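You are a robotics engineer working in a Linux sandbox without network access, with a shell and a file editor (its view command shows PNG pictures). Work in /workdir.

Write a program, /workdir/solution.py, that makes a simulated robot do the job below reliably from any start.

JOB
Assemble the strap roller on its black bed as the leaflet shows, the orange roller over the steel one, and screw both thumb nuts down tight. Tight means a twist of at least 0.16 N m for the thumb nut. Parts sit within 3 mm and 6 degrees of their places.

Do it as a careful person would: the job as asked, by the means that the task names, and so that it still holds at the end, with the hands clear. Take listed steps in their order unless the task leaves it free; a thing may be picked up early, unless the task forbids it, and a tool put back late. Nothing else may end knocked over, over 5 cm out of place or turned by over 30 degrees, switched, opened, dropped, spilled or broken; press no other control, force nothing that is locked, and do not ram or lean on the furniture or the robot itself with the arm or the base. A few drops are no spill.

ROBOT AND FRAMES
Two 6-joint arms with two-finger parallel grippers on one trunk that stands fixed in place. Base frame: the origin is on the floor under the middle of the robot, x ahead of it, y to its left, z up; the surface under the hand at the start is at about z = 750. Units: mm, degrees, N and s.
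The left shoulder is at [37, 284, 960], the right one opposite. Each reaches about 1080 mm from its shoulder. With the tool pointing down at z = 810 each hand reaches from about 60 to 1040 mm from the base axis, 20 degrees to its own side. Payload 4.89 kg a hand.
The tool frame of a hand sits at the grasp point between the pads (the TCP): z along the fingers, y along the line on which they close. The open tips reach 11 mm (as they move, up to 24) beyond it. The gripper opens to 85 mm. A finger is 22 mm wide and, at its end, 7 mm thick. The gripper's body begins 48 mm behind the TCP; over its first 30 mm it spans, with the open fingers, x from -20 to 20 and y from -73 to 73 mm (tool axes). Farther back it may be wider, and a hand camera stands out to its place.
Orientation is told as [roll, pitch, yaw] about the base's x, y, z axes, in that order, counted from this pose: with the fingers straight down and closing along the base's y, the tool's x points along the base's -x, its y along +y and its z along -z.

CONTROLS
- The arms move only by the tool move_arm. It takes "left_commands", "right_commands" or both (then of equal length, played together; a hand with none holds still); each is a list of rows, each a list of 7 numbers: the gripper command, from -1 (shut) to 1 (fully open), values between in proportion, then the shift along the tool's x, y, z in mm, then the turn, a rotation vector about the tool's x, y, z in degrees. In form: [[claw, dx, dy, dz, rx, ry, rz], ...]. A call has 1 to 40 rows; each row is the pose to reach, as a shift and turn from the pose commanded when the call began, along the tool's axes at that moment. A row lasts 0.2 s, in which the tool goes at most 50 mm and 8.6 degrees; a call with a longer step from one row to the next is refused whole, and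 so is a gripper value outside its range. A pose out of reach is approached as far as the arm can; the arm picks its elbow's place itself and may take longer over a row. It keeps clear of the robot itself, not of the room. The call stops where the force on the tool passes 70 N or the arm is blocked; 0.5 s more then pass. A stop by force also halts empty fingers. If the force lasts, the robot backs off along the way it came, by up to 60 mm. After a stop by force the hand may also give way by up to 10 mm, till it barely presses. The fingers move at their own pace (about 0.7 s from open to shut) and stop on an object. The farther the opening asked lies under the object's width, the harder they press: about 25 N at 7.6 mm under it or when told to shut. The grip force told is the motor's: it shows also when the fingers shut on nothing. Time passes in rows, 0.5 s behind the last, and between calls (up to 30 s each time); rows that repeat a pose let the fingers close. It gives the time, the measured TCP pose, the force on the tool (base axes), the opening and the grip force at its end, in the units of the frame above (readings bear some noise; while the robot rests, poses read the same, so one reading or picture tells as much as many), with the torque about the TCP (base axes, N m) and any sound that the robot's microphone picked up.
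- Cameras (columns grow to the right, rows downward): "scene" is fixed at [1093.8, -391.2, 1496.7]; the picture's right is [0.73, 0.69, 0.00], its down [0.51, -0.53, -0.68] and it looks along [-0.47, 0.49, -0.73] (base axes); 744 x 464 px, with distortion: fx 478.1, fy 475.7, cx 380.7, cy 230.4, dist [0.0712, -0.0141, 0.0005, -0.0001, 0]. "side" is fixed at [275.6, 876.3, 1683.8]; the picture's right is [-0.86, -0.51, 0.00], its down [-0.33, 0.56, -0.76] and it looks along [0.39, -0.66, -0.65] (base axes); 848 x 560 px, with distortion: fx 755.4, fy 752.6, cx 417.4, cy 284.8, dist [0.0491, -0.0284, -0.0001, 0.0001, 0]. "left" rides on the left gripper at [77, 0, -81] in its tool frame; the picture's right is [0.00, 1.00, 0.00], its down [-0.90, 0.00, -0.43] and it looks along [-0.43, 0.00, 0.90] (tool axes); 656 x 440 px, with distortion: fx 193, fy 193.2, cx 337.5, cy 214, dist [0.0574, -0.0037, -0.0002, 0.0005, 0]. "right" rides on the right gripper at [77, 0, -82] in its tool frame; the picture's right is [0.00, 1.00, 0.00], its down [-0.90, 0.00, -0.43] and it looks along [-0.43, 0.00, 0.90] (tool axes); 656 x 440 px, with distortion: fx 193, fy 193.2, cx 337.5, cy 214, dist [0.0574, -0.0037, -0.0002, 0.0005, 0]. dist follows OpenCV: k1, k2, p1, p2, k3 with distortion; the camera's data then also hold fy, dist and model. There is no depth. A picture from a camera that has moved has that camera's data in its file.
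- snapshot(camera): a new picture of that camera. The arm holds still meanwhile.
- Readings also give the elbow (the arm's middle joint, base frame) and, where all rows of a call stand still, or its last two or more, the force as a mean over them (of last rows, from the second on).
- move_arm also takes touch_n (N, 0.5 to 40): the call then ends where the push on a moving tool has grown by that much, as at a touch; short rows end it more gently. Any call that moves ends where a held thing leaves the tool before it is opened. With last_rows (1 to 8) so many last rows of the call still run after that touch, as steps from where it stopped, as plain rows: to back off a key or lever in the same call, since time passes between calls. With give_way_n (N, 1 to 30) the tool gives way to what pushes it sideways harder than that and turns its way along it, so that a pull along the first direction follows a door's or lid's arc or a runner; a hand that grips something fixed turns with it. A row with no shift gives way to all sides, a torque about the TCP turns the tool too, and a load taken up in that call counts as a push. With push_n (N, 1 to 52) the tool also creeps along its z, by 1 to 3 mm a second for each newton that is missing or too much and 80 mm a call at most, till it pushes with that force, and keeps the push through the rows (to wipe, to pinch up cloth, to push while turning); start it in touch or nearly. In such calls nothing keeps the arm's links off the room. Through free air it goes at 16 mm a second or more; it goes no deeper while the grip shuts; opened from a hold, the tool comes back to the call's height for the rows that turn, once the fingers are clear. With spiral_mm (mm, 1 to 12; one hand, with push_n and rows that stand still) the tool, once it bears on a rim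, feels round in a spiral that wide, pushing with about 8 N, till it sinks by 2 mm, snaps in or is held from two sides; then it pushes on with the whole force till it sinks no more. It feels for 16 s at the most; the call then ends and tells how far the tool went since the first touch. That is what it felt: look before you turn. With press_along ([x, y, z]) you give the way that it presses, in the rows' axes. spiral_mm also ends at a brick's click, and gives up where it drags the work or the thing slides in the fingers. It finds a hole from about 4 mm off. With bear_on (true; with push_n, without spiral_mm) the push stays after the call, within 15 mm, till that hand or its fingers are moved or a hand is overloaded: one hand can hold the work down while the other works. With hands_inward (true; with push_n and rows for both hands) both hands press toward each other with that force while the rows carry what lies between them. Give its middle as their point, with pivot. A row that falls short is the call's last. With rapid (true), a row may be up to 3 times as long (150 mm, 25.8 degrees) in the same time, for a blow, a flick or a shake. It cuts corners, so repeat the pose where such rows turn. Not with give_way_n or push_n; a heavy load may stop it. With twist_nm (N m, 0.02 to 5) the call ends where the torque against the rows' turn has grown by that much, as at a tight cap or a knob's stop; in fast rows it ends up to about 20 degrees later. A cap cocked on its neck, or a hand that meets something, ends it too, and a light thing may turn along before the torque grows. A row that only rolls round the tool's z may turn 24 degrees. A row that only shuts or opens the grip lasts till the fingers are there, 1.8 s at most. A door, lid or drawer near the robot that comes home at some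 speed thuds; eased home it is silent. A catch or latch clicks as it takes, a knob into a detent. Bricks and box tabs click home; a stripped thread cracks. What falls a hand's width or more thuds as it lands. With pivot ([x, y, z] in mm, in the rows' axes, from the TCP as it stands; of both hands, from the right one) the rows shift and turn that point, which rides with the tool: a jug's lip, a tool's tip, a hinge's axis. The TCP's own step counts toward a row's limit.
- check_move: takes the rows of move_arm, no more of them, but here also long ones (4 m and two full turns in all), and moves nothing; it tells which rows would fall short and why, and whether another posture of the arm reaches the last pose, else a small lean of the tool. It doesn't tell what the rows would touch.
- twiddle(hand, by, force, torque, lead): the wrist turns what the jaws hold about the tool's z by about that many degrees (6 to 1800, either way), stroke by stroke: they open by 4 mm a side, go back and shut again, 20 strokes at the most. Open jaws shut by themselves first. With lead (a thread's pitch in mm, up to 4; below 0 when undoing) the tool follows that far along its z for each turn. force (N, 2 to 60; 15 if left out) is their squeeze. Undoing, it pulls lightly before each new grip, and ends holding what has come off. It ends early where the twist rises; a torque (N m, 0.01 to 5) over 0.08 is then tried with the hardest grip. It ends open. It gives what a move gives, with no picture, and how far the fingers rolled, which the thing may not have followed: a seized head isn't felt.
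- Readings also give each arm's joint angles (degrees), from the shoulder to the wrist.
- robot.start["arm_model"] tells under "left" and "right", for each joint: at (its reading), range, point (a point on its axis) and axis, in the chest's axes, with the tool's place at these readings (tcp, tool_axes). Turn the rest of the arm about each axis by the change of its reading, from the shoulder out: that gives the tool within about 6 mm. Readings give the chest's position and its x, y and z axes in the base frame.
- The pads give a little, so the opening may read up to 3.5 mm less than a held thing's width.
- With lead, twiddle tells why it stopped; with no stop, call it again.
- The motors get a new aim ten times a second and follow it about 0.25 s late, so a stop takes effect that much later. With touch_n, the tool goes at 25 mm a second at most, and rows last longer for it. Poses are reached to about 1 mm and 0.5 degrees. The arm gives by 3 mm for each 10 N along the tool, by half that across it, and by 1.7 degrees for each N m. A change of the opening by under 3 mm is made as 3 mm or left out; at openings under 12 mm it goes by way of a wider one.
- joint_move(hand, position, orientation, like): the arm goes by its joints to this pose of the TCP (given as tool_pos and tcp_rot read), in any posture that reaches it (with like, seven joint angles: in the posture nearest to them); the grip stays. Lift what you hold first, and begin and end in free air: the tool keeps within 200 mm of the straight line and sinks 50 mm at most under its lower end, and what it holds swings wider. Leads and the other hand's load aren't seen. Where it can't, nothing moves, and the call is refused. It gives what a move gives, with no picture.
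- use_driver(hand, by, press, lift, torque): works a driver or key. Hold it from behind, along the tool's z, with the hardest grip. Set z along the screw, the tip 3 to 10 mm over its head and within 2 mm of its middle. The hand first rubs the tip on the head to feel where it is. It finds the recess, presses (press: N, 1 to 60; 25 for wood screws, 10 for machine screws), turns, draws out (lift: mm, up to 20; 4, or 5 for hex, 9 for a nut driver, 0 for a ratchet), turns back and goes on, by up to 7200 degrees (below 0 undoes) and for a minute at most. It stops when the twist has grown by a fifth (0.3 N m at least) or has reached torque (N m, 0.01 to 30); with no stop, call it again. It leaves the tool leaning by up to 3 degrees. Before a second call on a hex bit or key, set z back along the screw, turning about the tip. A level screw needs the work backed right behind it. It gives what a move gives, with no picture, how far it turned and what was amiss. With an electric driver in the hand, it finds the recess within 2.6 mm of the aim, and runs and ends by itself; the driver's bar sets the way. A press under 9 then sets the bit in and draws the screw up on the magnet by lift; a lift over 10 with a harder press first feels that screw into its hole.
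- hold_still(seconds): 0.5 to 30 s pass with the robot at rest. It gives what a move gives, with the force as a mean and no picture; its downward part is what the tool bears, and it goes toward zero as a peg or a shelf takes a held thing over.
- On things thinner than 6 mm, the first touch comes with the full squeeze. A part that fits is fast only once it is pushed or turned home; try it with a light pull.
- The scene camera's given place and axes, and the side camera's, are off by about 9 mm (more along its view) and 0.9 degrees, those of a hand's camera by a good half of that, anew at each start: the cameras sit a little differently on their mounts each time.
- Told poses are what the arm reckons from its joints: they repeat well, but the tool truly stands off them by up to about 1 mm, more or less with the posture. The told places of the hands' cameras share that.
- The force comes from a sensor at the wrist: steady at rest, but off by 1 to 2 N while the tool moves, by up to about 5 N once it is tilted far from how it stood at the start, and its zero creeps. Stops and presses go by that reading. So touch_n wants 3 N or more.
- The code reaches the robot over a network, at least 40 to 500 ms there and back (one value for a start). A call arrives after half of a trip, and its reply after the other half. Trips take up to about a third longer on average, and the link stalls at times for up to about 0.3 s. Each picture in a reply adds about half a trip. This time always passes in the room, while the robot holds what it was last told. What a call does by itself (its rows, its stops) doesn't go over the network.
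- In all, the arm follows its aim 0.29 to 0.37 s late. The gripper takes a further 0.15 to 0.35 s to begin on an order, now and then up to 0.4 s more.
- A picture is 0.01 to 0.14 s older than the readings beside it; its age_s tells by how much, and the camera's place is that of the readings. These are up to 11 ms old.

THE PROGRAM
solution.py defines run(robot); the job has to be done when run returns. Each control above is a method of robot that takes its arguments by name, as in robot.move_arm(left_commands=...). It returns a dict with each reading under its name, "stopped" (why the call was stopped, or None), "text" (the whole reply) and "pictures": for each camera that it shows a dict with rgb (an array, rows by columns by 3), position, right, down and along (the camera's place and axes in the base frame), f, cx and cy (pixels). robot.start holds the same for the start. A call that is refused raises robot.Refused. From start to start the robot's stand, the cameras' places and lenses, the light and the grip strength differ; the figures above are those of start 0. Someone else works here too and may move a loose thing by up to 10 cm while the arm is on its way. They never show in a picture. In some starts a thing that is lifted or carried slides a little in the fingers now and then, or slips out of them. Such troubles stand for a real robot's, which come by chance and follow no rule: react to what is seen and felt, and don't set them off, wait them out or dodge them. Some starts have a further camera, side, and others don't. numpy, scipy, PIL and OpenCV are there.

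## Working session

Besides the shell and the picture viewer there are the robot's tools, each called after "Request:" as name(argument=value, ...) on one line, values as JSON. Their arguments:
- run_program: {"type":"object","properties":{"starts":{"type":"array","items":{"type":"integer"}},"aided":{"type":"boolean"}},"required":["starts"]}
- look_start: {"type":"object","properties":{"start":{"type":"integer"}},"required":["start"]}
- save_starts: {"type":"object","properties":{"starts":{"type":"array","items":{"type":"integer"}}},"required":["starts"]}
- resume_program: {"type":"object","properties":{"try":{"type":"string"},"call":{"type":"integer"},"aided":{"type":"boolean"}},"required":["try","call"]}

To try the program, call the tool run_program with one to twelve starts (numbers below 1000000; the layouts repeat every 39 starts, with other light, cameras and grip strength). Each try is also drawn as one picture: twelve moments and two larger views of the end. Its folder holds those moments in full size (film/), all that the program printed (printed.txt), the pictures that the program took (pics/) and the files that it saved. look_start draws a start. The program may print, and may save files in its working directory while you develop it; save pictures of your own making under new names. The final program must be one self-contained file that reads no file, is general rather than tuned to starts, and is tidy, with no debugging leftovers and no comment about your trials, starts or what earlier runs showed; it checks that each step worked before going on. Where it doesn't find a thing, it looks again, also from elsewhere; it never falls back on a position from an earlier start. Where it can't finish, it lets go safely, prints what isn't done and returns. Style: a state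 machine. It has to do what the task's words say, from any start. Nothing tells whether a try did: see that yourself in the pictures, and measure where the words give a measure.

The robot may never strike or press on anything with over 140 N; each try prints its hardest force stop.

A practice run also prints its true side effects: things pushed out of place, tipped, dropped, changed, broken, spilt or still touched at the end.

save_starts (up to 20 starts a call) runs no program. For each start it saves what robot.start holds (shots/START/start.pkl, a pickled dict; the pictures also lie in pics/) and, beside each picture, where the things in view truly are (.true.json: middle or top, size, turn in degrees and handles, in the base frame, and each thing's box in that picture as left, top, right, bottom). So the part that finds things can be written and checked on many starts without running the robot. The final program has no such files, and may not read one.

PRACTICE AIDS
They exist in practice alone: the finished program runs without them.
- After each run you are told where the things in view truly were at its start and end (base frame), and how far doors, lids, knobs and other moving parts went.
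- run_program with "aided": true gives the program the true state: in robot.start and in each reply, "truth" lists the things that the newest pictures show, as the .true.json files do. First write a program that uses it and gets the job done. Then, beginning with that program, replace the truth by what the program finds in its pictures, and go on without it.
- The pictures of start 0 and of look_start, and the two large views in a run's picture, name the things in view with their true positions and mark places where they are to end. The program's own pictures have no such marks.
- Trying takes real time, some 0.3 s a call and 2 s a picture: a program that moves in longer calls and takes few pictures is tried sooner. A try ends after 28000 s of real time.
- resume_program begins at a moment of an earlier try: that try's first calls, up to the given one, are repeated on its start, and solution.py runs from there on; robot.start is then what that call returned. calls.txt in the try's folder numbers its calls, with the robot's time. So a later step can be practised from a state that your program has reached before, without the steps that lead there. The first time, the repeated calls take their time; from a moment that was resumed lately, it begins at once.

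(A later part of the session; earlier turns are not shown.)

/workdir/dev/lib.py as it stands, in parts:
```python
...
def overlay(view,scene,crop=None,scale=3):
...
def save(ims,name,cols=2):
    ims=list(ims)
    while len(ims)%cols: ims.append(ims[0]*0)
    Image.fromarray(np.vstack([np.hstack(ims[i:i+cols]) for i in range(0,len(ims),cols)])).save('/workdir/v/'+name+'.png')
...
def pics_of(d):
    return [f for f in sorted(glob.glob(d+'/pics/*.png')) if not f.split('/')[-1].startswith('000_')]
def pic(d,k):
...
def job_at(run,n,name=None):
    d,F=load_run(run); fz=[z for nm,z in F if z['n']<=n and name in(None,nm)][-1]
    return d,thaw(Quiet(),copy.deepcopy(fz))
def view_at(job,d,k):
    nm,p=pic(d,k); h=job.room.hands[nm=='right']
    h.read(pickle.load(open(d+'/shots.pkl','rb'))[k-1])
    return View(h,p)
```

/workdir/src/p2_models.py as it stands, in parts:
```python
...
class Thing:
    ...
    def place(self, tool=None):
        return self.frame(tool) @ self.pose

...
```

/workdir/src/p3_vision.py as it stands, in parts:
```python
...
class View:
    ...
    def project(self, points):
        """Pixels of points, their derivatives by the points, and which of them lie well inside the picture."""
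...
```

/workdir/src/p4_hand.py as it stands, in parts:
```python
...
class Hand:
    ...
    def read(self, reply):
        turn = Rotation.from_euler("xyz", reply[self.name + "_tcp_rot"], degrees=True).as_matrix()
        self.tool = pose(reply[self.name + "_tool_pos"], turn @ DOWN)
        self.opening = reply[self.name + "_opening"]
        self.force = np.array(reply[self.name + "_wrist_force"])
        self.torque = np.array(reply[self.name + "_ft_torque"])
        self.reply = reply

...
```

```bash
cd /workdir; cat > dev/show.sh <<'E'
#!/bin/bash
# show.sh RUN [from [to]] : compact log
f=$(ls -d /workdir/runs/$(printf %03d $1)_*)/log.txt
sed -n "${2:-1},${3:-99999}p" $f | grep -v "TRUTH \(orange p\|cream\|roller bed\)" | sed -E "s/ T=\[[^]]*\]//; s/\{'touch_n': ([0-9.]+)\}/tn\1/; s/stopped in row ([0-9]+) \((left|right) hand\):/row\1/; s/ +/ /g; s/, /,/g; s/(left|right) joints allow a turn about the tool's z of/spin/" | cut -c1-${W:-210}
E
chmod +x dev/show.sh; dev/show.sh 15 | grep -v "^== \(make_room\|carry\|release\)"
```

```text
== choose [right cheek] #91 t=0
 PLAN steel roller right w30.0 cost 6.5 lean 18 3 seat=True target [772.11 55.54 824.86 0.07 -0.03 179.99] 3.1s
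== approach [steel roller] #91 t=0
 #92 t=205.7 move l n=17 p=[429.2,379.7,1098.8] r=[-0.2,-0.2,-0.1] F=[-0.3,-1.0,0.4] o=51.5 
 #93 t=209.7 move r n=16 p=[795.7,-185.1,859.1] r=[-17.9,-2.8,90.5] F=[-0.4,-0.3,0.4] o=34.7 
 #95 pic 17 right [795.9,-185.4,859.2] [-0.4,0.0,0.3]
 TRUTH slotted cheek (772.0,109.0,836.0) 90.0 0
 TRUTH brass pressure pad (723.0,205.0,788.0) -90.0 0
 TRUTH slotted cheek (772.0,2.0,836.0) -89.0 0
 TRUTH brass pressure pad (723.0,-72.0,788.0) -90.0 0
 TRUTH steel roller (817.0,-180.0,793.0) -163.0 90
 TRUTH rubber roller (757.0,-180.0,793.0) -163.0 90
 TRUTH bridge bar (705.0,-190.0,788.0) -90.0 0
 TRUTH strap guide (730.0,-325.0,798.0) 0.0 0
 TRUTH thumb nut (817.0,-275.0,782.0) -90.0 0
 TRUTH thumb nut (817.0,-335.0,782.0) -90.0 0
 TRUTH leaflet (937.0,-20.0,932.0) -90.0 0
 best steel of 1 ev=0.67 [ 816.77 -181.03 792.62 0.06 0.08 -179.66] d=[-0.88 -0.59 0.23 0.01 0. 0.65]
 #96 t=211.8 move r n=1 p=[794.8,-185.2,861.0] r=[-17.9,-2.8,91.0] F=[-0.2,0.1,-0.1] o=34.7 
 #97 t=215.0 move r n=12 tn5.0 p=[808.8,-182.5,818.6] r=[-17.9,-2.8,91.0] F=[-0.4,-0.2,0.4] o=34.7 
 #98 t=216.5 move r n=2 p=[808.8,-182.5,818.6] r=[-17.9,-2.8,91.0] F=[-0.6,0.0,0.3] o=46.7 
 #99 t=218.6 move r n=7 p=[809.0,-182.5,817.8] r=[-17.9,-2.8,91.0] F=[0.3,0.1,0.1] o=46.7 
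 #100 t=220.1 move r n=2 p=[809.0,-182.5,817.8] r=[-17.9,-2.8,91.0] F=[0.3,0.3,0.1] o=34.7 
== grasp [steel roller] #100 t=220.1
 #101 t=221.5 move r n=3 tn5.0 p=[811.8,-182.6,808.7] r=[-17.9,-2.8,91.0] F=[-0.1,0.2,0.3] o=34.7 
 #102 t=223.0 move r n=2 p=[811.9,-181.8,808.8] r=[-17.9,-2.8,91.0] F=[0.1,0.9,0.3] o=30.1 
 #103 t=224.5 move r n=4 p=[811.8,-182.6,833.1] r=[-17.9,-2.8,91.0] F=[0.1,0.1,-3.7] o=30.1 
 #104 t=229.7 move r n=22 p=[772.5,54.5,921.3] r=[0.0,-3.1,90.1] F=[0.0,0.0,-3.0] o=30.1 
== align [steel roller] #104 t=229.7
 #106 pic 18 right [772.5,54.5,920.9] [-0.1,0.1,-3.0]
 TRUTH steel roller (772.0,56.0,904.0) 180.0 90
 TRUTH leaflet (939.0,-19.0,932.0) -89.0 0
 best steel of 1 ev=0.66 [ -0.81 0.3 17.04 -126.18 -126.57 1.6 ] d=[-0.91 0.3 0.13 0.02 -1.2 0.39]
 best steel of 4 ev=0.67 [ -1.05 0.31 17.35 -126.28 -126.65 1.23] d=[-1.15 0.31 0.44 0.1 -1.45 0.38]
 best bed of 1 ev=0.75 [759.88 54.77 774.27 -0.01 0.02 0.07] d=[-0.32 -0.37 0.39 -0.03 -0.02 0.07]
 #107 t=232.3 move r n=2 p=[773.0,53.5,910.1] r=[0.5,-1.7,90.1] F=[0.0,-0.5,-3.2] o=30.1 
 #108 t=233.3 move r n=1 p=[772.9,53.6,909.8] r=[0.5,-1.7,90.1] F=[0.2,-0.3,-3.1] o=30.1 
 #109 t=234.4 move r n=2 p=[772.1,54.0,909.4] r=[0.0,-1.5,90.1] F=[-0.4,-0.3,-3.7] o=30.1 
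 settled err [-0.07 0.06 0.11 -0.11 -0.19 -0.06]
== lower [steel roller] #109 t=234.4
 #110 t=238.1 move r n=15 tn5.0 p=[772.3,54.3,887.1] r=[0.0,-1.5,90.1] F=[-0.7,0.0,-3.2] o=30.1 
 #111 t=240.1 move r n=6 tn5.0 p=[772.4,53.8,857.3] r=[0.0,-1.5,90.1] F=[-0.4,0.1,-3.3] o=30.1 
 #112 t=243.1 move r n=13 tn5.0 p=[772.2,53.9,842.8] r=[0.0,-1.6,90.1] F=[-0.6,-0.4,-2.4] o=30.1 row12 TOUCH
 height 0.5 off [ 0.09 -0.04 0.5 -0.01 -0.19 -0.06]
 #113 t=244.6 move r n=2 p=[772.3,53.9,842.8] r=[0.0,-1.6,90.1] F=[-0.5,-0.1,0.0] o=40.3 
 #114 t=246.5 move r n=6 p=[772.0,52.8,897.7] r=[0.0,-1.6,90.1] F=[-0.8,-0.2,0.0] o=40.3 
== check [steel roller] #114 t=246.5
 #116 pic 19 right [772.1,52.9,897.5] [-0.8,-0.3,0.0]
 TRUTH steel roller (772.0,55.0,825.0) 180.0 90
 best bed of 1 ev=0.75 [759.64 54.62 773.33 -0.15 0.07 -0.15] d=[-0.12 -0.21 -0.96 -0.14 0.05 -0.13]
 best steel of 1 ev=0.77 [ 771.72 54.62 825.02 0.26 -1.01 -179.84] d=[-0.18 -0.56 -0.77 -0.62 -0. 0.24]
 CHECK steel roller off [-0.03 -0.06 -0.02 -0.01 0. 0.27] seated True
== choose [steel roller] #116 t=247.6
 PLAN orange roller right w30.0 cost 0.8 lean 0 0 seat=True target [771.76 55.19 854.31 0.11 0.24 179.85] 0.1s
== approach [orange roller] #116 t=247.6
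 #117 t=252.0 move r n=12 p=[757.3,-180.1,860.3] r=[0.2,-0.1,89.7] F=[-0.2,0.2,0.1] o=46.4 
 #119 pic 20 right [757.3,-180.1,860.4] [-0.4,0.3,0.1]
 best rubber of 1 ev=0.70 [ 756.53 -180.95 792.66 -0.13 0.05 -0.04] d=[-0.67 -0.96 0.11 0.03 -0. 0.09]
 #120 t=255.1 move r n=1 p=[757.1,-181.3,860.3] r=[0.2,-0.1,89.7] F=[-0.2,0.2,0.0] o=46.4 
== grasp [orange roller] #120 t=255.1
 #121 t=258.6 move r n=14 tn5.0 p=[756.5,-181.1,806.1] r=[0.2,-0.1,89.7] F=[-0.4,-0.1,0.2] o=46.4 
 #122 t=260.1 move r n=2 p=[756.5,-181.1,806.1] r=[0.2,-0.1,89.7] F=[-0.1,-0.3,0.5] o=30.1 
 #123 t=261.7 move r n=4 p=[756.3,-181.2,830.7] r=[0.2,-0.1,89.7] F=[0.0,-0.3,-2.2] o=30.1 
 #124 t=267.1 move r n=23 p=[772.5,54.8,916.7] r=[0.2,-0.1,89.7] F=[-0.2,-0.1,-1.4] o=30.1 
== align [orange roller] #124 t=267.1
 #126 pic 21 right [772.5,54.7,916.8] [-0.3,0.1,-1.3]
 best rubber of 1 ev=0.68 [ -0.66 0.43 13.42 127.22 126.85 0.92] d=[-0.54 0.43 -0.02 0.02 -0.89 0.09]
 best rubber of 4 ev=0.69 [ -0.78 0.44 13.56 127.17 126.8 1.19] d=[-0.66 0.44 0.12 0.09 -1.06 0.09]
 best bed of 1 ev=0.75 [759.76 54.95 774.1 0.07 0.04 -0.05] d=[ 0.12 0.32 0.77 0.22 -0.03 0.1 ]
 #127 t=269.7 move r n=2 p=[772.3,54.5,905.0] r=[0.3,0.4,89.7] F=[-0.3,-0.2,-0.8] o=30.1 
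 #128 t=270.6 move r n=1 p=[772.4,54.5,905.3] r=[0.3,0.4,89.7] F=[-0.1,-0.3,-1.2] o=30.1 
 settled err [ 0.05 -0.25 -0.23 0.18 0.08 -0.01]
== lower [orange roller] #128 t=270.6
 #129 t=274.4 move r n=15 tn5.0 p=[772.4,54.6,883.3] r=[0.3,0.4,89.7] F=[-1.1,-0.5,-0.8] o=30.1 
 #130 t=277.5 move r n=12 tn5.0 p=[772.4,54.7,868.3] r=[0.3,0.1,89.7] F=[-1.3,0.0,2.8] o=30.1 
 height -0.23 off [ 0.03 0.06 -0.23 0.48 0.08 -0.01]
 #131 t=279.7 move r n=2 p=[772.4,54.6,868.2] r=[0.3,-0.1,89.7] F=[-0.3,-0.2,0.1] o=40.0 
 #132 t=281.6 move r n=6 p=[772.6,54.7,920.4] r=[0.4,0.4,89.7] F=[-0.2,0.0,-0.7] o=40.0 
== check [orange roller] #132 t=281.6
 #134 pic 22 right [772.6,54.7,920.3] [-0.2,-0.1,-0.8]
 TRUTH rubber roller (772.0,56.0,855.0) 169.0 90
 best bed of 1 ev=0.73 [759.52 55.11 772.98 -0.04 0.05 -0.28] d=[-0.21 -0.04 -1.13 -0.12 0.01 -0.15]
 best rubber of 1 ev=0.77 [771.79 55.29 854.67 0.16 -0.19 179.96] d=[-0.12 -0.05 -0.21 -0.43 -0.02 0.1 ]
 CHECK orange roller off [0.1 0.2 0.06 0.04 0. 0.21] seated True
== choose [orange roller] #134 t=282.7
 PLAN left pressure pad right w14.0 cost 2.4 lean 7 7 seat=True target [771.52 98.43 874.94 0.08 0.07 179.72] 0.8s
== approach [left pressure pad] #134 t=282.7
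 #135 t=286.9 move r n=12 p=[723.8,195.4,869.8] r=[-0.2,-7.2,88.2] F=[0.3,0.1,0.3] o=30.1 
 #137 pic 23 right [723.8,195.3,870.0] [0.2,0.0,0.2]
 best pad of 1 ev=0.73 [723.03 204.44 788.08 -0.03 0.02 -1.37] d=[-0.26 -0.9 0.02 0. -0. 0.16]
 #138 t=289.0 move r n=1 p=[723.4,194.3,869.9] r=[-0.2,-7.2,88.8] F=[0.4,0.1,0.1] o=30.1 
== grasp [left pressure pad] #138 t=289.0
 #139 t=292.5 move r n=14 tn5.0 p=[723.9,201.9,815.5] r=[-0.2,-7.2,88.7] F=[0.0,0.2,0.5] o=30.1 
 #140 t=294.1 move r n=2 p=[723.9,201.9,815.5] r=[-0.2,-7.2,88.7] F=[0.0,0.2,0.8] o=14.1 
 #141 t=295.6 move r n=4 p=[723.9,202.0,840.5] r=[-0.2,-7.2,88.7] F=[0.3,-0.2,-0.9] o=14.1 
 #142 t=300.0 move r n=18 p=[771.7,96.0,929.8] r=[-0.3,-7.3,89.7] F=[0.1,0.2,0.1] o=14.1 
== align [left pressure pad] #142 t=300.0
 #144 pic 24 right [771.7,96.0,929.8] [0.3,0.2,0.1]
 TRUTH brass pressure pad (772.0,99.0,902.0) -90.0 0
 best pad of 1 ev=0.70 [ 0.76 0.58 27.57 -123.65 -123.97 7.78] d=[-0.18 0.58 0.06 -0.03 -0.29 0.09]
 best pad of 4 ev=0.59 [ 0.81 0.57 27.66 -123.45 -123.8 8.29] d=[-0.13 0.57 0.15 -0.1 0.12 0.11]
 best bed of 1 ev=0.74 [759.46 54.79 773.97 0.04 0.01 -0.3 ] d=[-0.06 -0.32 0.99 0.08 -0.04 -0.02]
 #145 t=302.6 move r n=2 p=[772.5,95.0,918.4] r=[-0.5,-6.9,89.8] F=[0.0,-0.1,0.1] o=14.1 
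 #146 t=303.5 move r n=1 p=[772.6,94.9,918.4] r=[-0.4,-6.9,89.8] F=[-0.1,-0.1,0.1] o=14.1 
 #147 t=304.7 move r n=2 p=[771.6,95.0,918.3] r=[-0.4,-6.9,89.8] F=[-0.3,0.1,0.0] o=14.1 
 settled err [-0.32 0.3 -0.2 -0.08 -0.16 -0.1 ]
== lower [left pressure pad] #147 t=304.7
 #148 t=306.8 move r n=7 tn5.0 p=[771.4,94.6,909.0] r=[-0.4,-6.9,89.8] F=[-0.1,0.0,0.3] o=14.1 
 #149 t=308.9 move r n=6 tn5.0 p=[771.7,94.4,903.6] r=[-0.4,-6.9,89.8] F=[0.1,-0.4,1.5] o=14.1 row6 TOUCH
 height 0.1 off [-0.14 -0.34 0.1 -0.08 -0.16 -0.1 ]
 #150 t=310.5 move r n=2 p=[771.7,94.4,903.6] r=[-0.4,-6.9,89.8] F=[0.2,0.0,0.8] o=24.0 
 #151 t=312.4 move r n=6 p=[771.1,87.5,957.7] r=[-0.4,-6.9,89.8] F=[-0.1,0.0,-0.2] o=24.0 
== check [left pressure pad] #151 t=312.4
 #153 pic 25 right [771.0,87.6,957.7] [0.0,-0.3,-0.1]
 TRUTH brass pressure pad (771.0,97.0,876.0) -90.0 0
 best bed of 1 ev=0.76 [759.69 54.78 773.67 0.03 0.05 -0.2 ] d=[ 0.23 -0.03 -0.33 -0.02 0.04 0.09]
 best pad of 1 ev=0.70 [771.56 96.62 875.8 -0.07 0.43 179.75] d=[ 0.24 -0.33 -0.33 -0.23 0.1 0.13]
 CHECK left pressure pad off [-0.11 -0.31 -0.06 0.01 -0.01 0.05] seated True
== choose [left pressure pad] #153 t=313.5
 PLAN right pressure pad left w14.0 cost 2.0 lean 3 3 seat=True target [772.08 11.9 875.64 0.08 -0.04 179.8 ] 0.7s
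== approach [right pressure pad] #153 t=313.5
 #154 t=318.6 move r n=17 p=[429.3,-379.4,1099.4] r=[0.1,-0.1,-0.2] F=[-0.1,0.4,-0.2] o=24.0 
 #155 t=322.7 move l n=17 p=[721.5,-69.7,867.3] r=[0.1,-3.2,-90.0] F=[0.3,-0.7,-0.7] o=29.6 
 #157 pic 26 left [721.5,-69.8,867.6] [0.2,-0.7,-0.4]
 best pad of 1 ev=0.61 [722.46 -71.68 788.14 -0.01 -0.02 1.52] d=[-0.5 0.32 0.01 0. 0. 1.62]
 #158 t=324.9 move l n=1 p=[722.1,-67.9,867.5] r=[0.2,-3.2,-88.9] F=[0.1,-0.9,0.3] o=29.6 
== grasp [right pressure pad] #158 t=324.9
 #159 t=328.4 move l n=14 tn5.0 p=[722.1,-70.8,813.1] r=[0.1,-3.2,-89.0] F=[0.2,-0.5,0.0] o=29.6 
 #160 t=330.2 move l n=2 p=[722.0,-70.9,813.3] r=[0.2,-3.2,-89.0] F=[0.1,-0.4,0.5] o=14.1 
 #161 t=331.7 move l n=4 p=[722.3,-70.7,838.6] r=[0.2,-3.2,-89.0] F=[0.1,-0.6,-0.9] o=14.1 
 #162 t=335.5 move l n=15 p=[772.0,-27.6,927.8] r=[0.0,-2.7,-90.5] F=[0.0,-0.9,-0.2] o=14.1 
== align [right pressure pad] #162 t=335.5
 #164 pic 27 left [772.0,-27.5,927.8] [0.2,-0.8,-0.1]
 TRUTH brass pressure pad (772.0,97.0,876.0) -90.0 0
 TRUTH brass pressure pad (772.0,-29.0,902.0) -91.0 1
 best pad of 1 ev=0.63 [ 0.23 0.04 25.29 124.57 -125.73 -4.91] d=[-0.39 0.04 0.12 0. 1.13 -0.02]
 best pad of 4 ev=0.71 [ -9.26 0.07 36.34 124.9 -126.04 -3.94] d=[-9.88 0.07 11.18 -0.15 0.38 -0. ]
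== replan [right pressure pad] #164 t=336.6
 PLAN right pressure pad left w14 cost 0.4 lean 3 4 seat=True target [772.08 11.9 875.64 0.08 -0.04 179.8 ] 0.2s
 #165 t=340.2 move l n=12 p=[772.9,23.0,939.3] r=[0.0,-3.2,-91.0] F=[-0.3,-0.5,-0.2] o=14.1 
== align [right pressure pad] #165 t=340.2
 #167 pic 28 left [772.9,23.0,939.4] [-0.3,-0.5,-0.4]
 TRUTH brass pressure pad (773.0,22.0,914.0) -91.0 0
 best pad of 1 ev=0.51 [ -8.9 0.04 36.06 124.62 -125.72 -4.58] d=[ 0.36 -0.03 -0.29 0.01 0.59 0.01]
 best pad of 4 ev=0.65 [ -4.9 -0.06 32.15 123.01 -124.05 -7.81] d=[ 4.36 -0.13 -4.19 -0.01 3.67 0.04]
== replan [right pressure pad] #167 t=341.3
 PLAN right pressure pad left w14 cost 0.5 lean 3 7 seat=True target [772.08 11.9 875.64 0.08 -0.04 179.8 ] 0.2s
 #168 t=344.3 move l n=9 p=[772.8,20.4,934.9] r=[0.1,-6.9,-91.0] F=[-0.2,-0.8,-0.2] o=14.1 
== align [right pressure pad] #168 t=344.3
 #170 pic 29 left [772.8,20.4,934.8] [-0.2,-0.8,-0.2]
 TRUTH brass pressure pad (772.0,17.0,910.0) -91.0 4
 best pad of 1 ev=0.54 [ -4.72 -0.17 31.95 123.01 -123.98 -7.87] d=[ 0.19 -0.11 -0.21 -0. 0.07 0.03]
 best pad of 4 ev=0.56 [ -2.68 -0.32 29.48 123.09 -123.85 -7.81] d=[ 2.22 -0.26 -2.68 -0.05 0.06 0.13]
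 best bed of 1 ev=0.70 [760.04 55.75 774.32 -0.03 0.02 -0.27] d=[ 0.35 0.97 0.65 -0.05 -0.03 -0.07]
 #171 t=346.9 move l n=2 p=[773.0,21.1,923.6] r=[0.1,-7.0,-91.0] F=[0.2,-1.0,-0.2] o=14.1 
 #172 t=347.9 move l n=1 p=[773.0,21.1,923.7] r=[0.1,-6.9,-91.0] F=[0.1,-1.1,-0.4] o=14.1 
 #173 t=349.0 move l n=2 p=[772.2,21.7,922.3] r=[-0.1,-7.5,-90.5] F=[-0.2,-0.6,0.1] o=14.1 
 settled err [-0.26 0.04 -0.15 -0.16 0.09 0.14]
== lower [right pressure pad] #173 t=349.0
 #174 t=351.1 move l n=7 tn5.0 p=[772.3,21.9,912.3] r=[0.0,-7.5,-90.5] F=[-0.7,-0.6,-0.4] o=14.1 
 #175 t=353.0 move l n=6 tn5.0 p=[772.6,21.8,909.3] r=[-0.1,-7.5,-90.5] F=[-0.5,-0.4,-0.3] o=14.1 row6 TOUCH
 height 1.88 off [ 0.11 0.05 1.88 -0.16 0.09 0.14]
 #176 t=354.5 move l n=2 p=[772.5,20.7,909.3] r=[-0.1,-7.5,-90.5] F=[-0.1,-0.9,-1.0] o=23.7 
 #177 t=356.5 move l n=6 p=[772.7,28.3,963.5] r=[-0.1,-7.5,-90.5] F=[-0.4,-0.6,-1.0] o=23.7 
== check [right pressure pad] #177 t=356.5
 #179 pic 30 left [772.8,28.2,963.4] [-0.5,-0.8,-0.7]
 TRUTH brass pressure pad (772.0,10.0,880.0) -91.0 33
 TRUTH rubber roller (772.0,55.0,855.0) 174.0 90
 best bed of 1 ev=0.70 [759.9 55.6 774.27 -0.04 0.03 -0.19] d=[-0.2 -0.17 -0.07 -0.01 -0. 0.01]
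 best pad of 1 ev=0.51 [772.08 12.63 878.86 -0.12 0.03 179.77] d=[-0.22 -0.33 0.62 0.17 -0.19 -0.16]
 CHECK right pressure pad off [-0.09 0.12 -0.01 -0.01 0.01 0.02] seated True
== choose [right pressure pad] #179 t=357.6
 PLAN bridge bar left w24.0 cost 0.9 lean 0 0 seat=True target [771.95 55.64 896.27 179.96 -0.29 -0.04] 0.2s
== approach [bridge bar] #179 t=357.6
 #180 t=360.6 move l n=9 p=[704.4,-190.7,857.5] r=[0.0,0.2,-90.4] F=[-0.2,0.1,0.0] o=39.7 
 #182 pic 31 left [704.5,-190.6,857.5] [-0.2,0.0,-0.1]
 best bridge of 1 ev=0.78 [ 705.35 -189.45 788.14 0.05 0.03 -0.16] d=[ 0.38 0.5 0.1 -0.02 0. -0.13]
 #183 t=362.8 move l n=1 p=[704.7,-189.5,857.7] r=[0.0,0.2,-90.4] F=[-0.9,-0.4,-0.5] o=39.7 
== grasp [bridge bar] #183 t=362.8
 #184 t=366.3 move l n=14 tn5.0 p=[705.1,-189.6,802.9] r=[0.0,0.2,-90.4] F=[-0.4,-0.4,0.1] o=39.7 
 #185 t=367.8 move l n=2 p=[705.0,-189.6,803.0] r=[0.0,0.2,-90.4] F=[-0.4,-0.1,0.3] o=24.0 
 #186 t=369.4 move l n=4 p=[705.3,-189.7,827.1] r=[0.0,0.2,-90.4] F=[-0.3,-0.6,-1.9] o=24.0 
 #187 t=374.6 move l n=22 p=[772.4,14.8,955.4] r=[0.0,0.2,-90.4] F=[-0.3,-0.9,-0.7] o=24.0 
== align [bridge bar] #187 t=374.6
 #189 pic 32 left [772.3,14.7,955.3] [-0.2,-0.5,-0.7]
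 TRUTH bridge bar (772.0,14.0,940.0) -90.0 0
 best bridge of 1 ev=0.74 [ 0.34 -0.27 14.31 -0.07 -0.1 90.11] d=[ 0.24 -0.27 -0.55 -0.01 0.03 0.36]
 best bridge of 4 ev=0.75 [ 0.44 -0.24 13.88 0.08 0.12 90.14] d=[ 0.34 -0.24 -0.98 -0.05 0.27 0.38]
 best bed of 1 ev=0.70 [760.02 55.39 774.32 -0.02 0.03 -0.08] d=[ 0.12 -0.2 0.04 0.02 -0. 0.1 ]
 #190 t=378.1 move l n=6 p=[773.2,54.2,942.6] r=[0.0,0.2,-90.4] F=[-0.5,-0.6,-0.7] o=24.0 
 #191 t=379.0 move l n=1 p=[773.1,54.0,942.5] r=[0.0,0.2,-90.4] F=[-0.3,-0.5,-0.6] o=24.0 
 #192 t=380.1 move l n=2 p=[772.4,55.3,942.9] r=[0.0,0.2,-89.9] F=[0.2,-0.2,-0.9] o=24.0 
 settled err [ 0.04 0.27 0.25 0.11 -0.01 0.09]
== lower [bridge bar] #192 t=380.1
 #193 t=382.3 move l n=7 tn5.0 p=[772.5,55.3,932.4] r=[0.0,0.2,-89.9] F=[0.3,-0.6,-0.8] o=24.0 
 #194 t=383.4 move l n=2 tn5.0 p=[772.6,55.4,926.0] r=[0.0,0.2,-89.9] F=[-0.1,-0.4,-1.1] o=24.0 
 #195 t=386.2 move l n=13 tn5.0 p=[772.9,55.1,915.2] r=[0.0,-0.4,-89.9] F=[-0.4,-0.3,0.2] o=24.0 row11 TOUCH
 height 4.54 off [ 0.54 -0.06 4.54 -0.49 -0.01 0.09]
== lower [bridge bar] #195 t=386.2
 #196 t=387.8 move l n=6 tn5.0 p=[772.7,54.8,915.1] r=[0.2,-0.1,-89.9] F=[-0.5,-1.2,1.6] o=24.0 row5 TOUCH
 height 4.44 off [ 0.39 -0.28 4.44 -0.19 -0.21 0.09]
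== feel [bridge bar] #196 t=387.8
 #197 t=395.3 move l n=2 {'push_n': 9.0,'spiral_mm': 2.0,'press_along': [0.0,-0.0,1.0]} p=[771.4,56.1,913.0] r=[0.6,-1.4,-90.0] F=[1.1,-1.3,0.8] o=24.0 row2 it sank and bears again,or is held from two sides
 TEXT spin: [100.0,-240.0] | the left tool went since the first touch: [-1.3,1.3,-1.5] | row2 it sank and bears again,or is held from two sides; the commanded pose is now the measured one
 #198 t=396.2 move l n=1 p=[771.8,55.9,914.0] r=[-0.1,-0.3,-90.0] F=[0.8,-1.2,-0.4] o=24.0 
 height 3.34 off [-0.58 0.77 3.34 -0.39 0.09 -0.01]
== lower [bridge bar] #198 t=396.2
 #199 t=397.8 move l n=5 tn5.0 p=[772.3,55.4,913.7] r=[0.2,-0.4,-90.0] F=[0.0,-1.2,1.1] o=24.0 row5 TOUCH
 height 3.04 off [-0.01 0.24 3.04 -0.49 -0.21 -0.01]
== feel [bridge bar] #199 t=397.8
 #200 t=415.2 move l n=2 {'push_n': 9.0,'spiral_mm': 3.0,'press_along': [0.01,-0.0,1.0]} p=[773.1,54.3,912.4] r=[-1.3,-0.1,-88.6] F=[-13.7,5.4,8.2] o=24.3 
 TEXT spin: [100.0,-240.0] | the left tool went since the first touch: [1.3,-0.8,-1.0]
 #201 t=416.2 move l n=1 p=[773.4,54.2,912.5] r=[-0.4,-0.1,-89.0] F=[-13.7,5.5,11.6] o=24.0 
 height 1.85 off [ 0.94 -0.89 1.85 -0.2 0.39 0.99]
== lower [bridge bar] #201 t=416.2
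 #202 t=416.9 move l n=4 tn5.0 p=[773.5,54.2,912.6] r=[-0.8,-0.2,-89.2] F=[-7.3,2.5,3.9] o=24.0 row1 TOUCH
 height 1.95 off [ 0.94 -0.91 1.95 -0.3 0.79 0.79]
 #203 t=419.3 move l n=2 p=[773.4,54.2,912.6] r=[-0.7,-0.2,-89.3] F=[-0.4,-0.5,-0.6] o=33.9 
 #204 t=421.3 move l n=6 p=[776.3,53.3,967.0] r=[0.3,-0.2,-88.4] F=[0.1,-0.8,0.0] o=33.9 
== check [bridge bar] #204 t=421.3
 #206 pic 33 left [776.3,53.3,967.0] [-0.1,-0.7,0.2]
 TRUTH slotted cheek (772.0,1.0,836.0) -89.0 0
 TRUTH brass pressure pad (773.0,11.0,880.0) -91.0 37
 TRUTH steel roller (773.0,56.0,825.0) -180.0 90
 TRUTH rubber roller (773.0,56.0,855.0) 175.0 90
 TRUTH bridge bar (773.0,54.0,898.0) -90.0 3
 best bed of 1 ev=0.66 [760.18 55.43 774.1 -0.03 0.02 -0.21] d=[ 0.16 0.06 -0.25 -0.01 -0.01 -0.11]
 best bridge of 1 ev=0.79 [773. 55.49 899.81 178.56 0.01 -1.13] d=[-0.02 1.01 1.52 -1.13 -0.1 -0.67]
 TROUBLE Trouble('the part is not in its seat')
bridge bar: the part is not in its seat
== recover [bridge bar] #206 t=422.4
 #207 t=423.9 move l n=2 p=[776.3,53.3,967.0] r=[0.3,-0.2,-88.4] F=[0.0,-0.9,0.0] o=38.1 
 #208 t=425.8 move l n=6 p=[776.0,53.6,1022.1] r=[0.3,-0.2,-88.4] F=[-0.3,-0.6,-0.6] o=38.1 
== choose [bridge bar] #208 t=425.8
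 PLAN bridge bar right w24.0 cost 0.6 lean 2 0 seat=True target [772.23 55.44 896.09 0.03 0.04 179.79] 0.1s
== approach [bridge bar] #208 t=425.8
 #209 t=429.7 move l n=15 p=[430.6,380.1,1101.7] r=[-0.2,0.2,-0.1] F=[0.5,-0.6,0.3] o=38.1 
 #210 t=433.7 move r n=16 p=[774.4,57.1,968.8] r=[0.7,1.5,90.0] F=[-0.4,-0.4,0.3] o=39.7 
 #212 pic 34 right [774.4,57.4,969.6] [-0.4,-0.2,0.1]
 best bridge of 1 ev=0.77 [772.81 55. 899.8 178.56 0.2 -1.13] d=[-0.19 -0.49 -0.01 0.01 0. 0.12]
 #213 t=435.9 move r n=1 p=[774.2,56.1,969.8] r=[0.7,1.5,89.9] F=[-0.6,-0.3,-0.2] o=39.7 
== grasp [bridge bar] #213 t=435.9
 #214 t=439.4 move r n=14 tn5.0 p=[773.9,54.9,914.4] r=[0.7,1.5,89.9] F=[0.0,-0.5,0.2] o=39.7 
 #215 t=441.0 move r n=2 p=[773.6,54.9,914.5] r=[0.7,1.5,89.9] F=[-0.2,-0.2,0.6] o=24.0 
 #216 t=442.7 move r n=5 p=[773.7,54.9,947.2] r=[0.7,1.5,89.9] F=[0.3,-0.3,-1.5] o=24.0 
 #217 t=444.4 move r n=5 p=[773.0,95.4,954.9] r=[0.1,-0.1,89.9] F=[-0.2,-0.5,-0.8] o=24.0 
== align [bridge bar] #217 t=444.4
 #219 pic 35 right [773.3,95.1,955.0] [-0.3,-0.2,-0.8]
 TRUTH bridge bar (773.0,95.0,939.0) -90.0 1
 best bridge of 1 ev=0.73 [ 0.11 0.35 15.22 -127.08 -127.43 -0.03] d=[0.6 0.35 0.52 0.06 0.07 0.4 ]
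 best bridge of 4 ev=0.77 [ 0.29 0.47 16.62 -126.66 -126.9 1.05] d=[0.78 0.47 1.92 0.05 1.04 0.34]
 best bed of 1 ev=0.62 [760.14 55.12 774.14 0.03 0.02 -0.13] d=[-0.04 -0.31 0.04 0.06 0. 0.09]
 #220 t=447.9 move r n=6 p=[773.5,54.8,943.9] r=[0.0,-0.8,89.9] F=[0.1,-0.3,-0.7] o=24.0 
 #221 t=448.8 move r n=1 p=[773.5,55.0,944.0] r=[0.0,-0.8,89.9] F=[-0.3,-0.3,-0.7] o=24.0 
 #222 t=449.9 move r n=2 p=[772.5,55.2,944.8] r=[-0.1,-1.3,89.9] F=[-0.3,0.2,-1.3] o=24.0 
 settled err [-0.2 0.21 0.02 0.29 -0.15 -0.07]
== lower [bridge bar] #222 t=449.9
 #223 t=452.1 move r n=7 tn5.0 p=[772.5,55.2,935.3] r=[-0.1,-1.3,89.9] F=[0.0,0.1,-0.8] o=24.0 
 #224 t=453.2 move r n=2 tn5.0 p=[773.0,54.8,927.6] r=[-0.1,-1.3,89.9] F=[0.2,-0.3,-1.0] o=24.0 
 #225 t=456.1 move r n=12 tn5.0 p=[773.1,55.0,916.4] r=[-0.1,-1.1,89.9] F=[0.4,-0.4,0.7] o=24.0 row11 TOUCH
 height 3.62 off [ 0.45 0.03 3.62 0.09 -0.15 -0.07]
== lower [bridge bar] #225 t=456.1
 #226 t=457.6 move r n=5 tn5.0 p=[773.2,54.6,916.1] r=[-0.2,-0.8,90.0] F=[0.3,-0.2,0.6] o=24.0 row4 TOUCH
 height 3.32 off [ 0.58 -0.45 3.32 -0.21 -0.25 0.03]
== feel [bridge bar] #226 t=457.6
 #227 t=465.1 move r n=2 {'push_n': 9.0,'spiral_mm': 2.0,'press_along': [0.01,0.0,1.0]} p=[772.0,56.2,914.3] r=[-0.2,1.1,90.0] F=[0.2,-1.5,0.7] o=24.0 row2 it sank and bears again,or is held from two sides
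 TEXT spin: [240.0,-110.0] | the right tool went since the first touch: [-0.8,1.9,-1.8] | row2 it sank and bears again,or is held from two sides; the commanded pose is now the measured one
 #228 t=466.1 move r n=1 p=[772.8,55.6,915.7] r=[-0.2,-0.8,90.0] F=[0.4,-0.1,-0.4] o=24.0 
 height 2.92 off [ 0.18 0.55 2.92 -0.21 -0.25 0.03]
== lower [bridge bar] #228 t=466.1
 #229 t=467.5 move r n=4 tn5.0 p=[772.7,55.2,915.2] r=[-0.2,-0.8,90.1] F=[0.5,-0.2,0.7] o=24.0 row4 TOUCH
 height 2.42 off [ 0.08 0.15 2.42 -0.21 -0.25 0.13]
== feel [bridge bar] #229 t=467.5
 #230 t=484.9 move r n=2 {'push_n': 9.0,'spiral_mm': 3.0,'press_along': [0.01,0.0,1.0]} p=[771.3,55.2,913.2] r=[-1.8,-1.9,90.0] F=[0.2,-6.9,5.4] o=24.0 
 TEXT spin: [240.0,-110.0] | the right tool went since the first touch: [-1.4,0.3,-1.7]
 #231 t=485.8 move r n=1 p=[772.0,55.6,913.2] r=[-0.2,-1.2,89.7] F=[-1.1,-6.0,5.8] o=24.0 
 height 0.42 off [-0.62 0.66 0.42 0.19 -0.25 -0.27]
== lower [bridge bar] #231 t=485.8
 #232 t=487.4 move r n=3 tn5.0 p=[772.0,55.6,913.3] r=[-0.3,-1.3,89.8] F=[0.8,-3.2,1.4] o=24.0 row3 TOUCH
 height 0.52 off [-0.59 0.69 0.52 0.29 -0.35 -0.18]
 #233 t=488.9 move r n=2 p=[771.3,57.6,913.5] r=[0.4,-0.9,89.8] F=[-0.3,-0.8,0.2] o=33.9 
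 #234 t=490.9 move r n=6 p=[771.7,56.2,967.8] r=[0.4,-0.9,89.8] F=[-0.4,-0.8,-0.6] o=33.9 
== check [bridge bar] #234 t=490.9
 #236 pic 36 right [771.6,56.4,967.8] [-0.4,-0.5,-0.5]
 TRUTH brass pressure pad (773.0,98.0,876.0) -90.0 0
 TRUTH slotted cheek (773.0,1.0,836.0) -89.0 0
 best bed of 1 ev=0.69 [760.07 54.55 774.25 -0. 0.02 -0.17] d=[-0.08 -0.55 0.1 -0.03 -0.01 -0.04]
 best bridge of 1 ev=0.77 [ 772.42 54.75 896.08 0.19 -1.82 -179.89] d=[ 0.81 -0.94 -0.59 -1.49 0.2 0.41]
 CHECK bridge bar off [ 0.23 0.2 -0.07 -0.08 0. 0.08] seated True
== choose [bridge bar] #236 t=491.9
 PLAN left thumb nut right w29.0 cost 4.3 lean 3 3 seat=True target [772.31 115.51 910.75 -0.01 0.02 -60.17] 0.2s
== approach [left thumb nut] #236 t=491.9
 #237 t=495.9 move r n=14 p=[813.9,-276.4,858.6] r=[0.1,-3.1,13.9] F=[-0.6,-0.1,0.7] o=45.1 
 #239 pic 37 right [814.0,-276.3,858.7] [-0.5,0.0,0.5]
 best nut of 1 ev=0.75 [ 817.2 -274.82 782.52 0.01 0.02 13.52] d=[ 0.06 0.68 -0.02 0. -0.01 -0.22]
 #240 t=498.1 move r n=1 p=[814.0,-275.3,858.8] r=[0.1,-3.1,13.9] F=[-0.2,-0.2,0.0] o=45.1 
== grasp [left thumb nut] #240 t=498.1
 #241 t=501.6 move r n=14 tn5.0 p=[816.6,-275.0,803.7] r=[0.1,-3.1,13.9] F=[-0.6,0.0,0.5] o=45.1 
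 #242 t=503.3 move r n=2 p=[816.6,-275.0,803.7] r=[0.1,-3.1,13.7] F=[-0.5,0.0,0.6] o=0.0 
 TROUBLE Trouble('the fingers did not close on the part')
left thumb nut: the fingers did not close on the part
== recover [left thumb nut] #242 t=503.3
 #243 t=505.1 move r n=2 p=[816.6,-275.0,803.7] r=[0.1,-3.1,13.7] F=[-0.5,0.3,0.3] o=32.8 
 #244 t=507.0 move r n=6 p=[814.3,-275.6,858.6] r=[0.1,-3.1,13.7] F=[0.0,0.0,-0.7] o=32.8 
== choose [left thumb nut] #244 t=507.0
 PLAN left thumb nut right w29.0 cost 4.3 lean 3 3 seat=True target [772.31 115.51 910.75 -0.01 0.02 -60.17] 0.2s
== approach [left thumb nut] #244 t=507.0
 #245 t=508.5 move r n=1 p=[814.3,-275.6,858.6] r=[0.1,-3.1,13.7] F=[0.1,0.1,-0.5] o=44.8 
 #247 pic 38 right [814.3,-275.6,858.6] [-0.1,0.0,-0.5]
 TRUTH thumb nut (758.0,-275.0,782.0) -90.0 0
 best nut of 1 ev=0.12 [ 819.09 -277.09 782.51 -0.01 0.02 -77.61] d=[ 1.89 -2.26 -0.01 0. 0. -1.13]
== choose [left thumb nut] #247 t=509.6
== search [left thumb nut] #247 t=509.6
 #248 t=513.1 move r n=13 p=[800.9,-276.8,932.6] r=[0.2,-0.1,-35.0] F=[0.0,0.1,-0.2] o=84.8 
 #250 pic 39 right [800.9,-276.7,932.6] [-0.2,-0.1,0.0]
 #251 t=517.5 move r n=12 p=[801.6,-274.4,932.4] r=[0.0,-0.1,35.1] F=[-0.6,-0.1,0.3] o=84.8 
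 #253 pic 40 right [801.6,-274.3,932.4] [-0.6,-0.1,0.4]
 best nut of 6 ev=0.75 [ 757.94 -275.21 782.59 -0.01 0.02 12.64] 
== choose [left thumb nut] #253 t=518.5
 PLAN left thumb nut right w29.0 cost 4.7 lean 3 3 seat=True target [772.31 115.51 910.75 -0.01 0.02 -60.17] 0.2s
== approach [left thumb nut] #253 t=518.5
 #254 t=522.1 move r n=9 p=[756.8,-278.8,860.4] r=[-0.1,-3.1,72.8] F=[-0.5,-0.4,0.4] o=44.8 
 #256 pic 41 right [756.8,-278.6,860.3] [-0.5,-0.5,0.8]
 best nut of 1 ev=0.79 [ 757.58 -275.04 782.59 -0.01 0.02 13.56] d=[-0.36 0.17 0. 0. 0. 0.92]
 #257 t=524.2 move r n=1 p=[756.8,-278.7,860.4] r=[-0.1,-3.0,73.6] F=[-0.3,-0.3,0.7] o=44.8 
== grasp [left thumb nut] #257 t=524.2
 #258 t=527.8 move r n=14 tn5.0 p=[756.8,-275.8,804.7] r=[0.0,-3.0,73.6] F=[-0.4,0.2,0.7] o=44.8 
 #259 t=529.5 move r n=2 p=[756.8,-275.9,804.9] r=[0.0,-3.0,73.6] F=[-0.6,0.0,1.0] o=27.5 
 #260 t=531.0 move r n=4 p=[757.1,-276.0,830.2] r=[-0.1,-3.0,73.6] F=[-0.4,0.0,-1.1] o=27.5 
 #261 t=536.7 move r n=24 p=[781.5,116.4,964.9] r=[-0.1,-2.9,29.6] F=[-0.4,-0.4,-0.3] o=27.5 
== align [left thumb nut] #261 t=536.7
 #263 pic 42 right [781.6,116.3,964.8] [-0.3,-0.2,-0.2]
 TRUTH thumb nut (782.0,117.0,942.0) -129.0 0
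 best nut of 1 ev=0.75 [ -0.26 0.39 22.36 125.78 -126.02 -3.04] d=[-0.38 0.39 0.03 0.04 -0.27 -0.15]
 best nut of 4 ev=0.75 [ -0.79 0.38 22.99 126.14 -126.36 -2.5 ] d=[-0.91 0.38 0.66 0.13 -0.87 -0.15]
 best bed of 1 ev=0.62 [760.25 55.4 774.95 0.01 0.2 -0.11] d=[0.17 0.86 0.69 0.01 0.18 0.07]
 #264 t=539.6 move r n=3 p=[772.3,115.3,953.6] r=[0.3,-2.5,29.6] F=[-0.1,-0.2,-0.5] o=27.5 
 #265 t=540.5 move r n=1 p=[772.4,115.3,953.3] r=[0.3,-2.5,29.6] F=[-0.6,0.0,-0.1] o=27.5 
 #266 t=541.7 move r n=2 p=[772.3,115.3,954.0] r=[0.0,-2.8,30.1] F=[-0.1,0.1,-0.4] o=27.5 
 settled err [ 0.42 -0.13 0.15 -0. -0.29 0.25]
== lower [left thumb nut] #266 t=541.7
 #267 t=543.8 move r n=7 tn5.0 p=[772.0,115.7,945.3] r=[0.0,-2.8,30.1] F=[-0.5,-0.3,0.2] o=27.5 
 height 11.45 off [ 0.23 0.27 11.45 -0. -0.29 0.25]
== screw [left thumb nut] #267 t=543.8
 height 11.45 off [ 0.23 0.27 11.45 -0. -0.29 0.25]
```

View /workdir/runs/015_start18/film.png

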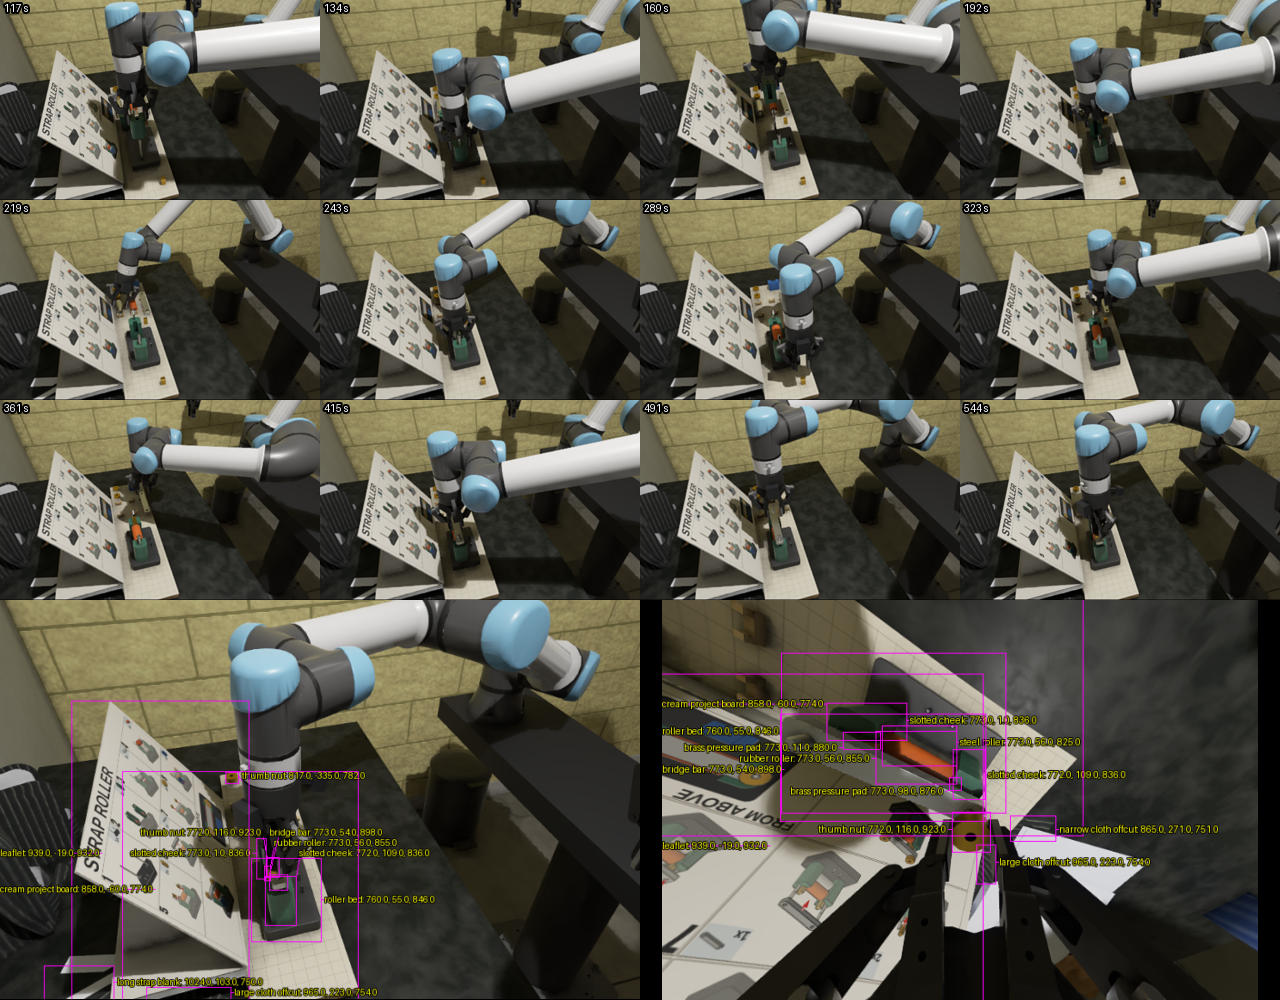

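```bash
cd /workdir; cat > dev/t11.py <<'E'
exec(open('/workdir/dev/lib.py').read())
def crop(v,th,scene,R=28,S=9,raw=None):
    c=v.project(th.place(v.tool)[:3,3][None])[0][0].astype(int)
    box=(c[0]-R,c[1]-R,c[0]+R,c[1]+R)
    return overlay(v,scene,box,S),overlay(v,[],box,S)
ims=[]
for n,k,st in ((142,8,'align'),(162,11,'align')):
    d,job=job_at(15,n,st); v=view_at(job,d,k); ims+=crop(v,job.part,[job.part])
d,job=job_at(15,164,'replan'); v=view_at(job,d,11); ims+=crop(v,job.part,[job.part])[:1]
d,job=job_at(15,165,'align'); v=view_at(job,d,12); ims+=crop(v,job.part,[job.part])[1:]
d,job=job_at(15,179,'choose'); v=view_at(job,d,14); ims+=crop(v,job.part,job.room.things)
save(ims,'a',4)
E
python3 dev/t11.py
```

```text
(no output)
```

View /workdir/v/a.png

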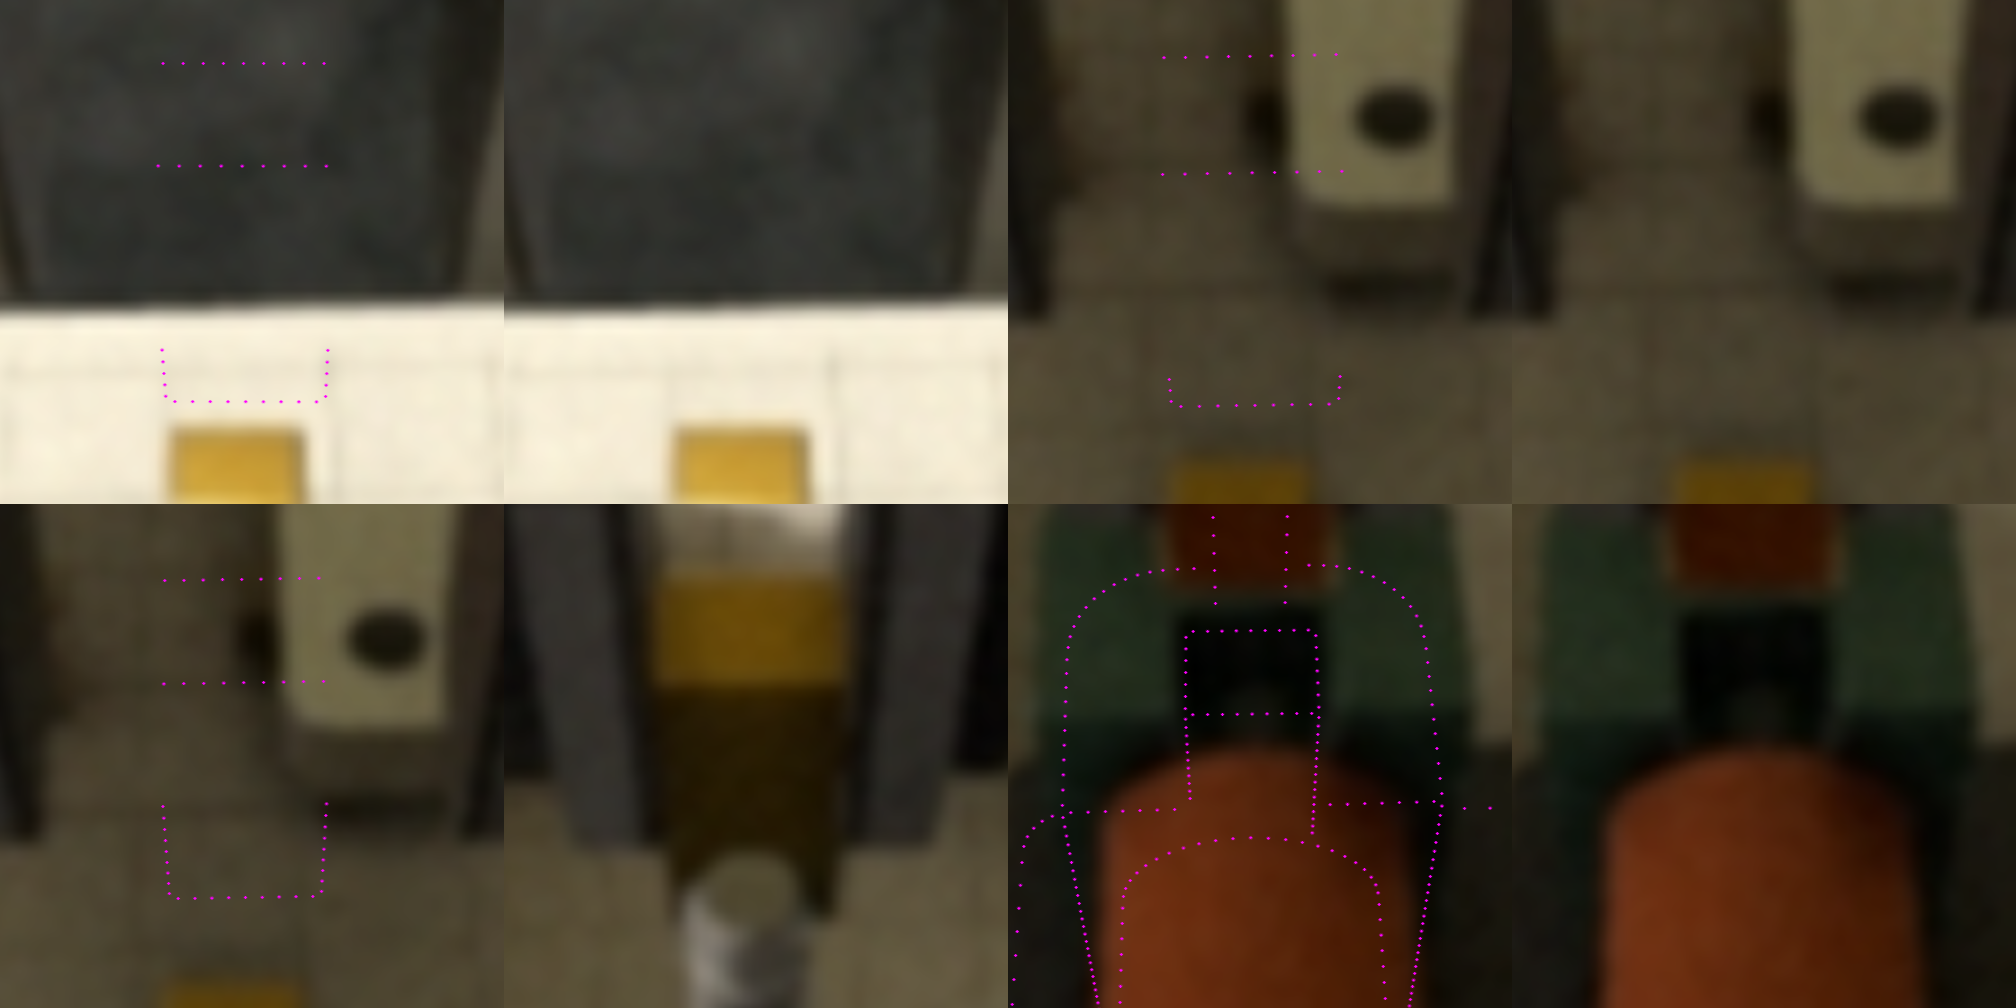

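```bash
cd /workdir; python3 - <<'E'
p='dev/lib.py'; s=open(p).read()
s=s.replace("""    return [f for f in sorted(glob.glob(d+'/pics/*.png')) if not f.split('/')[-1].startswith('000_')]""","""    n=len(pickle.load(open(d+'/shots.pkl','rb')))
    return [f for f in sorted(glob.glob(d+'/pics/*.png')) if not f.split('/')[-1].startswith('000_')][-n:]""")
open(p,'w').write(s)
E
python3 dev/t11.py
```

```text
(no output)
```

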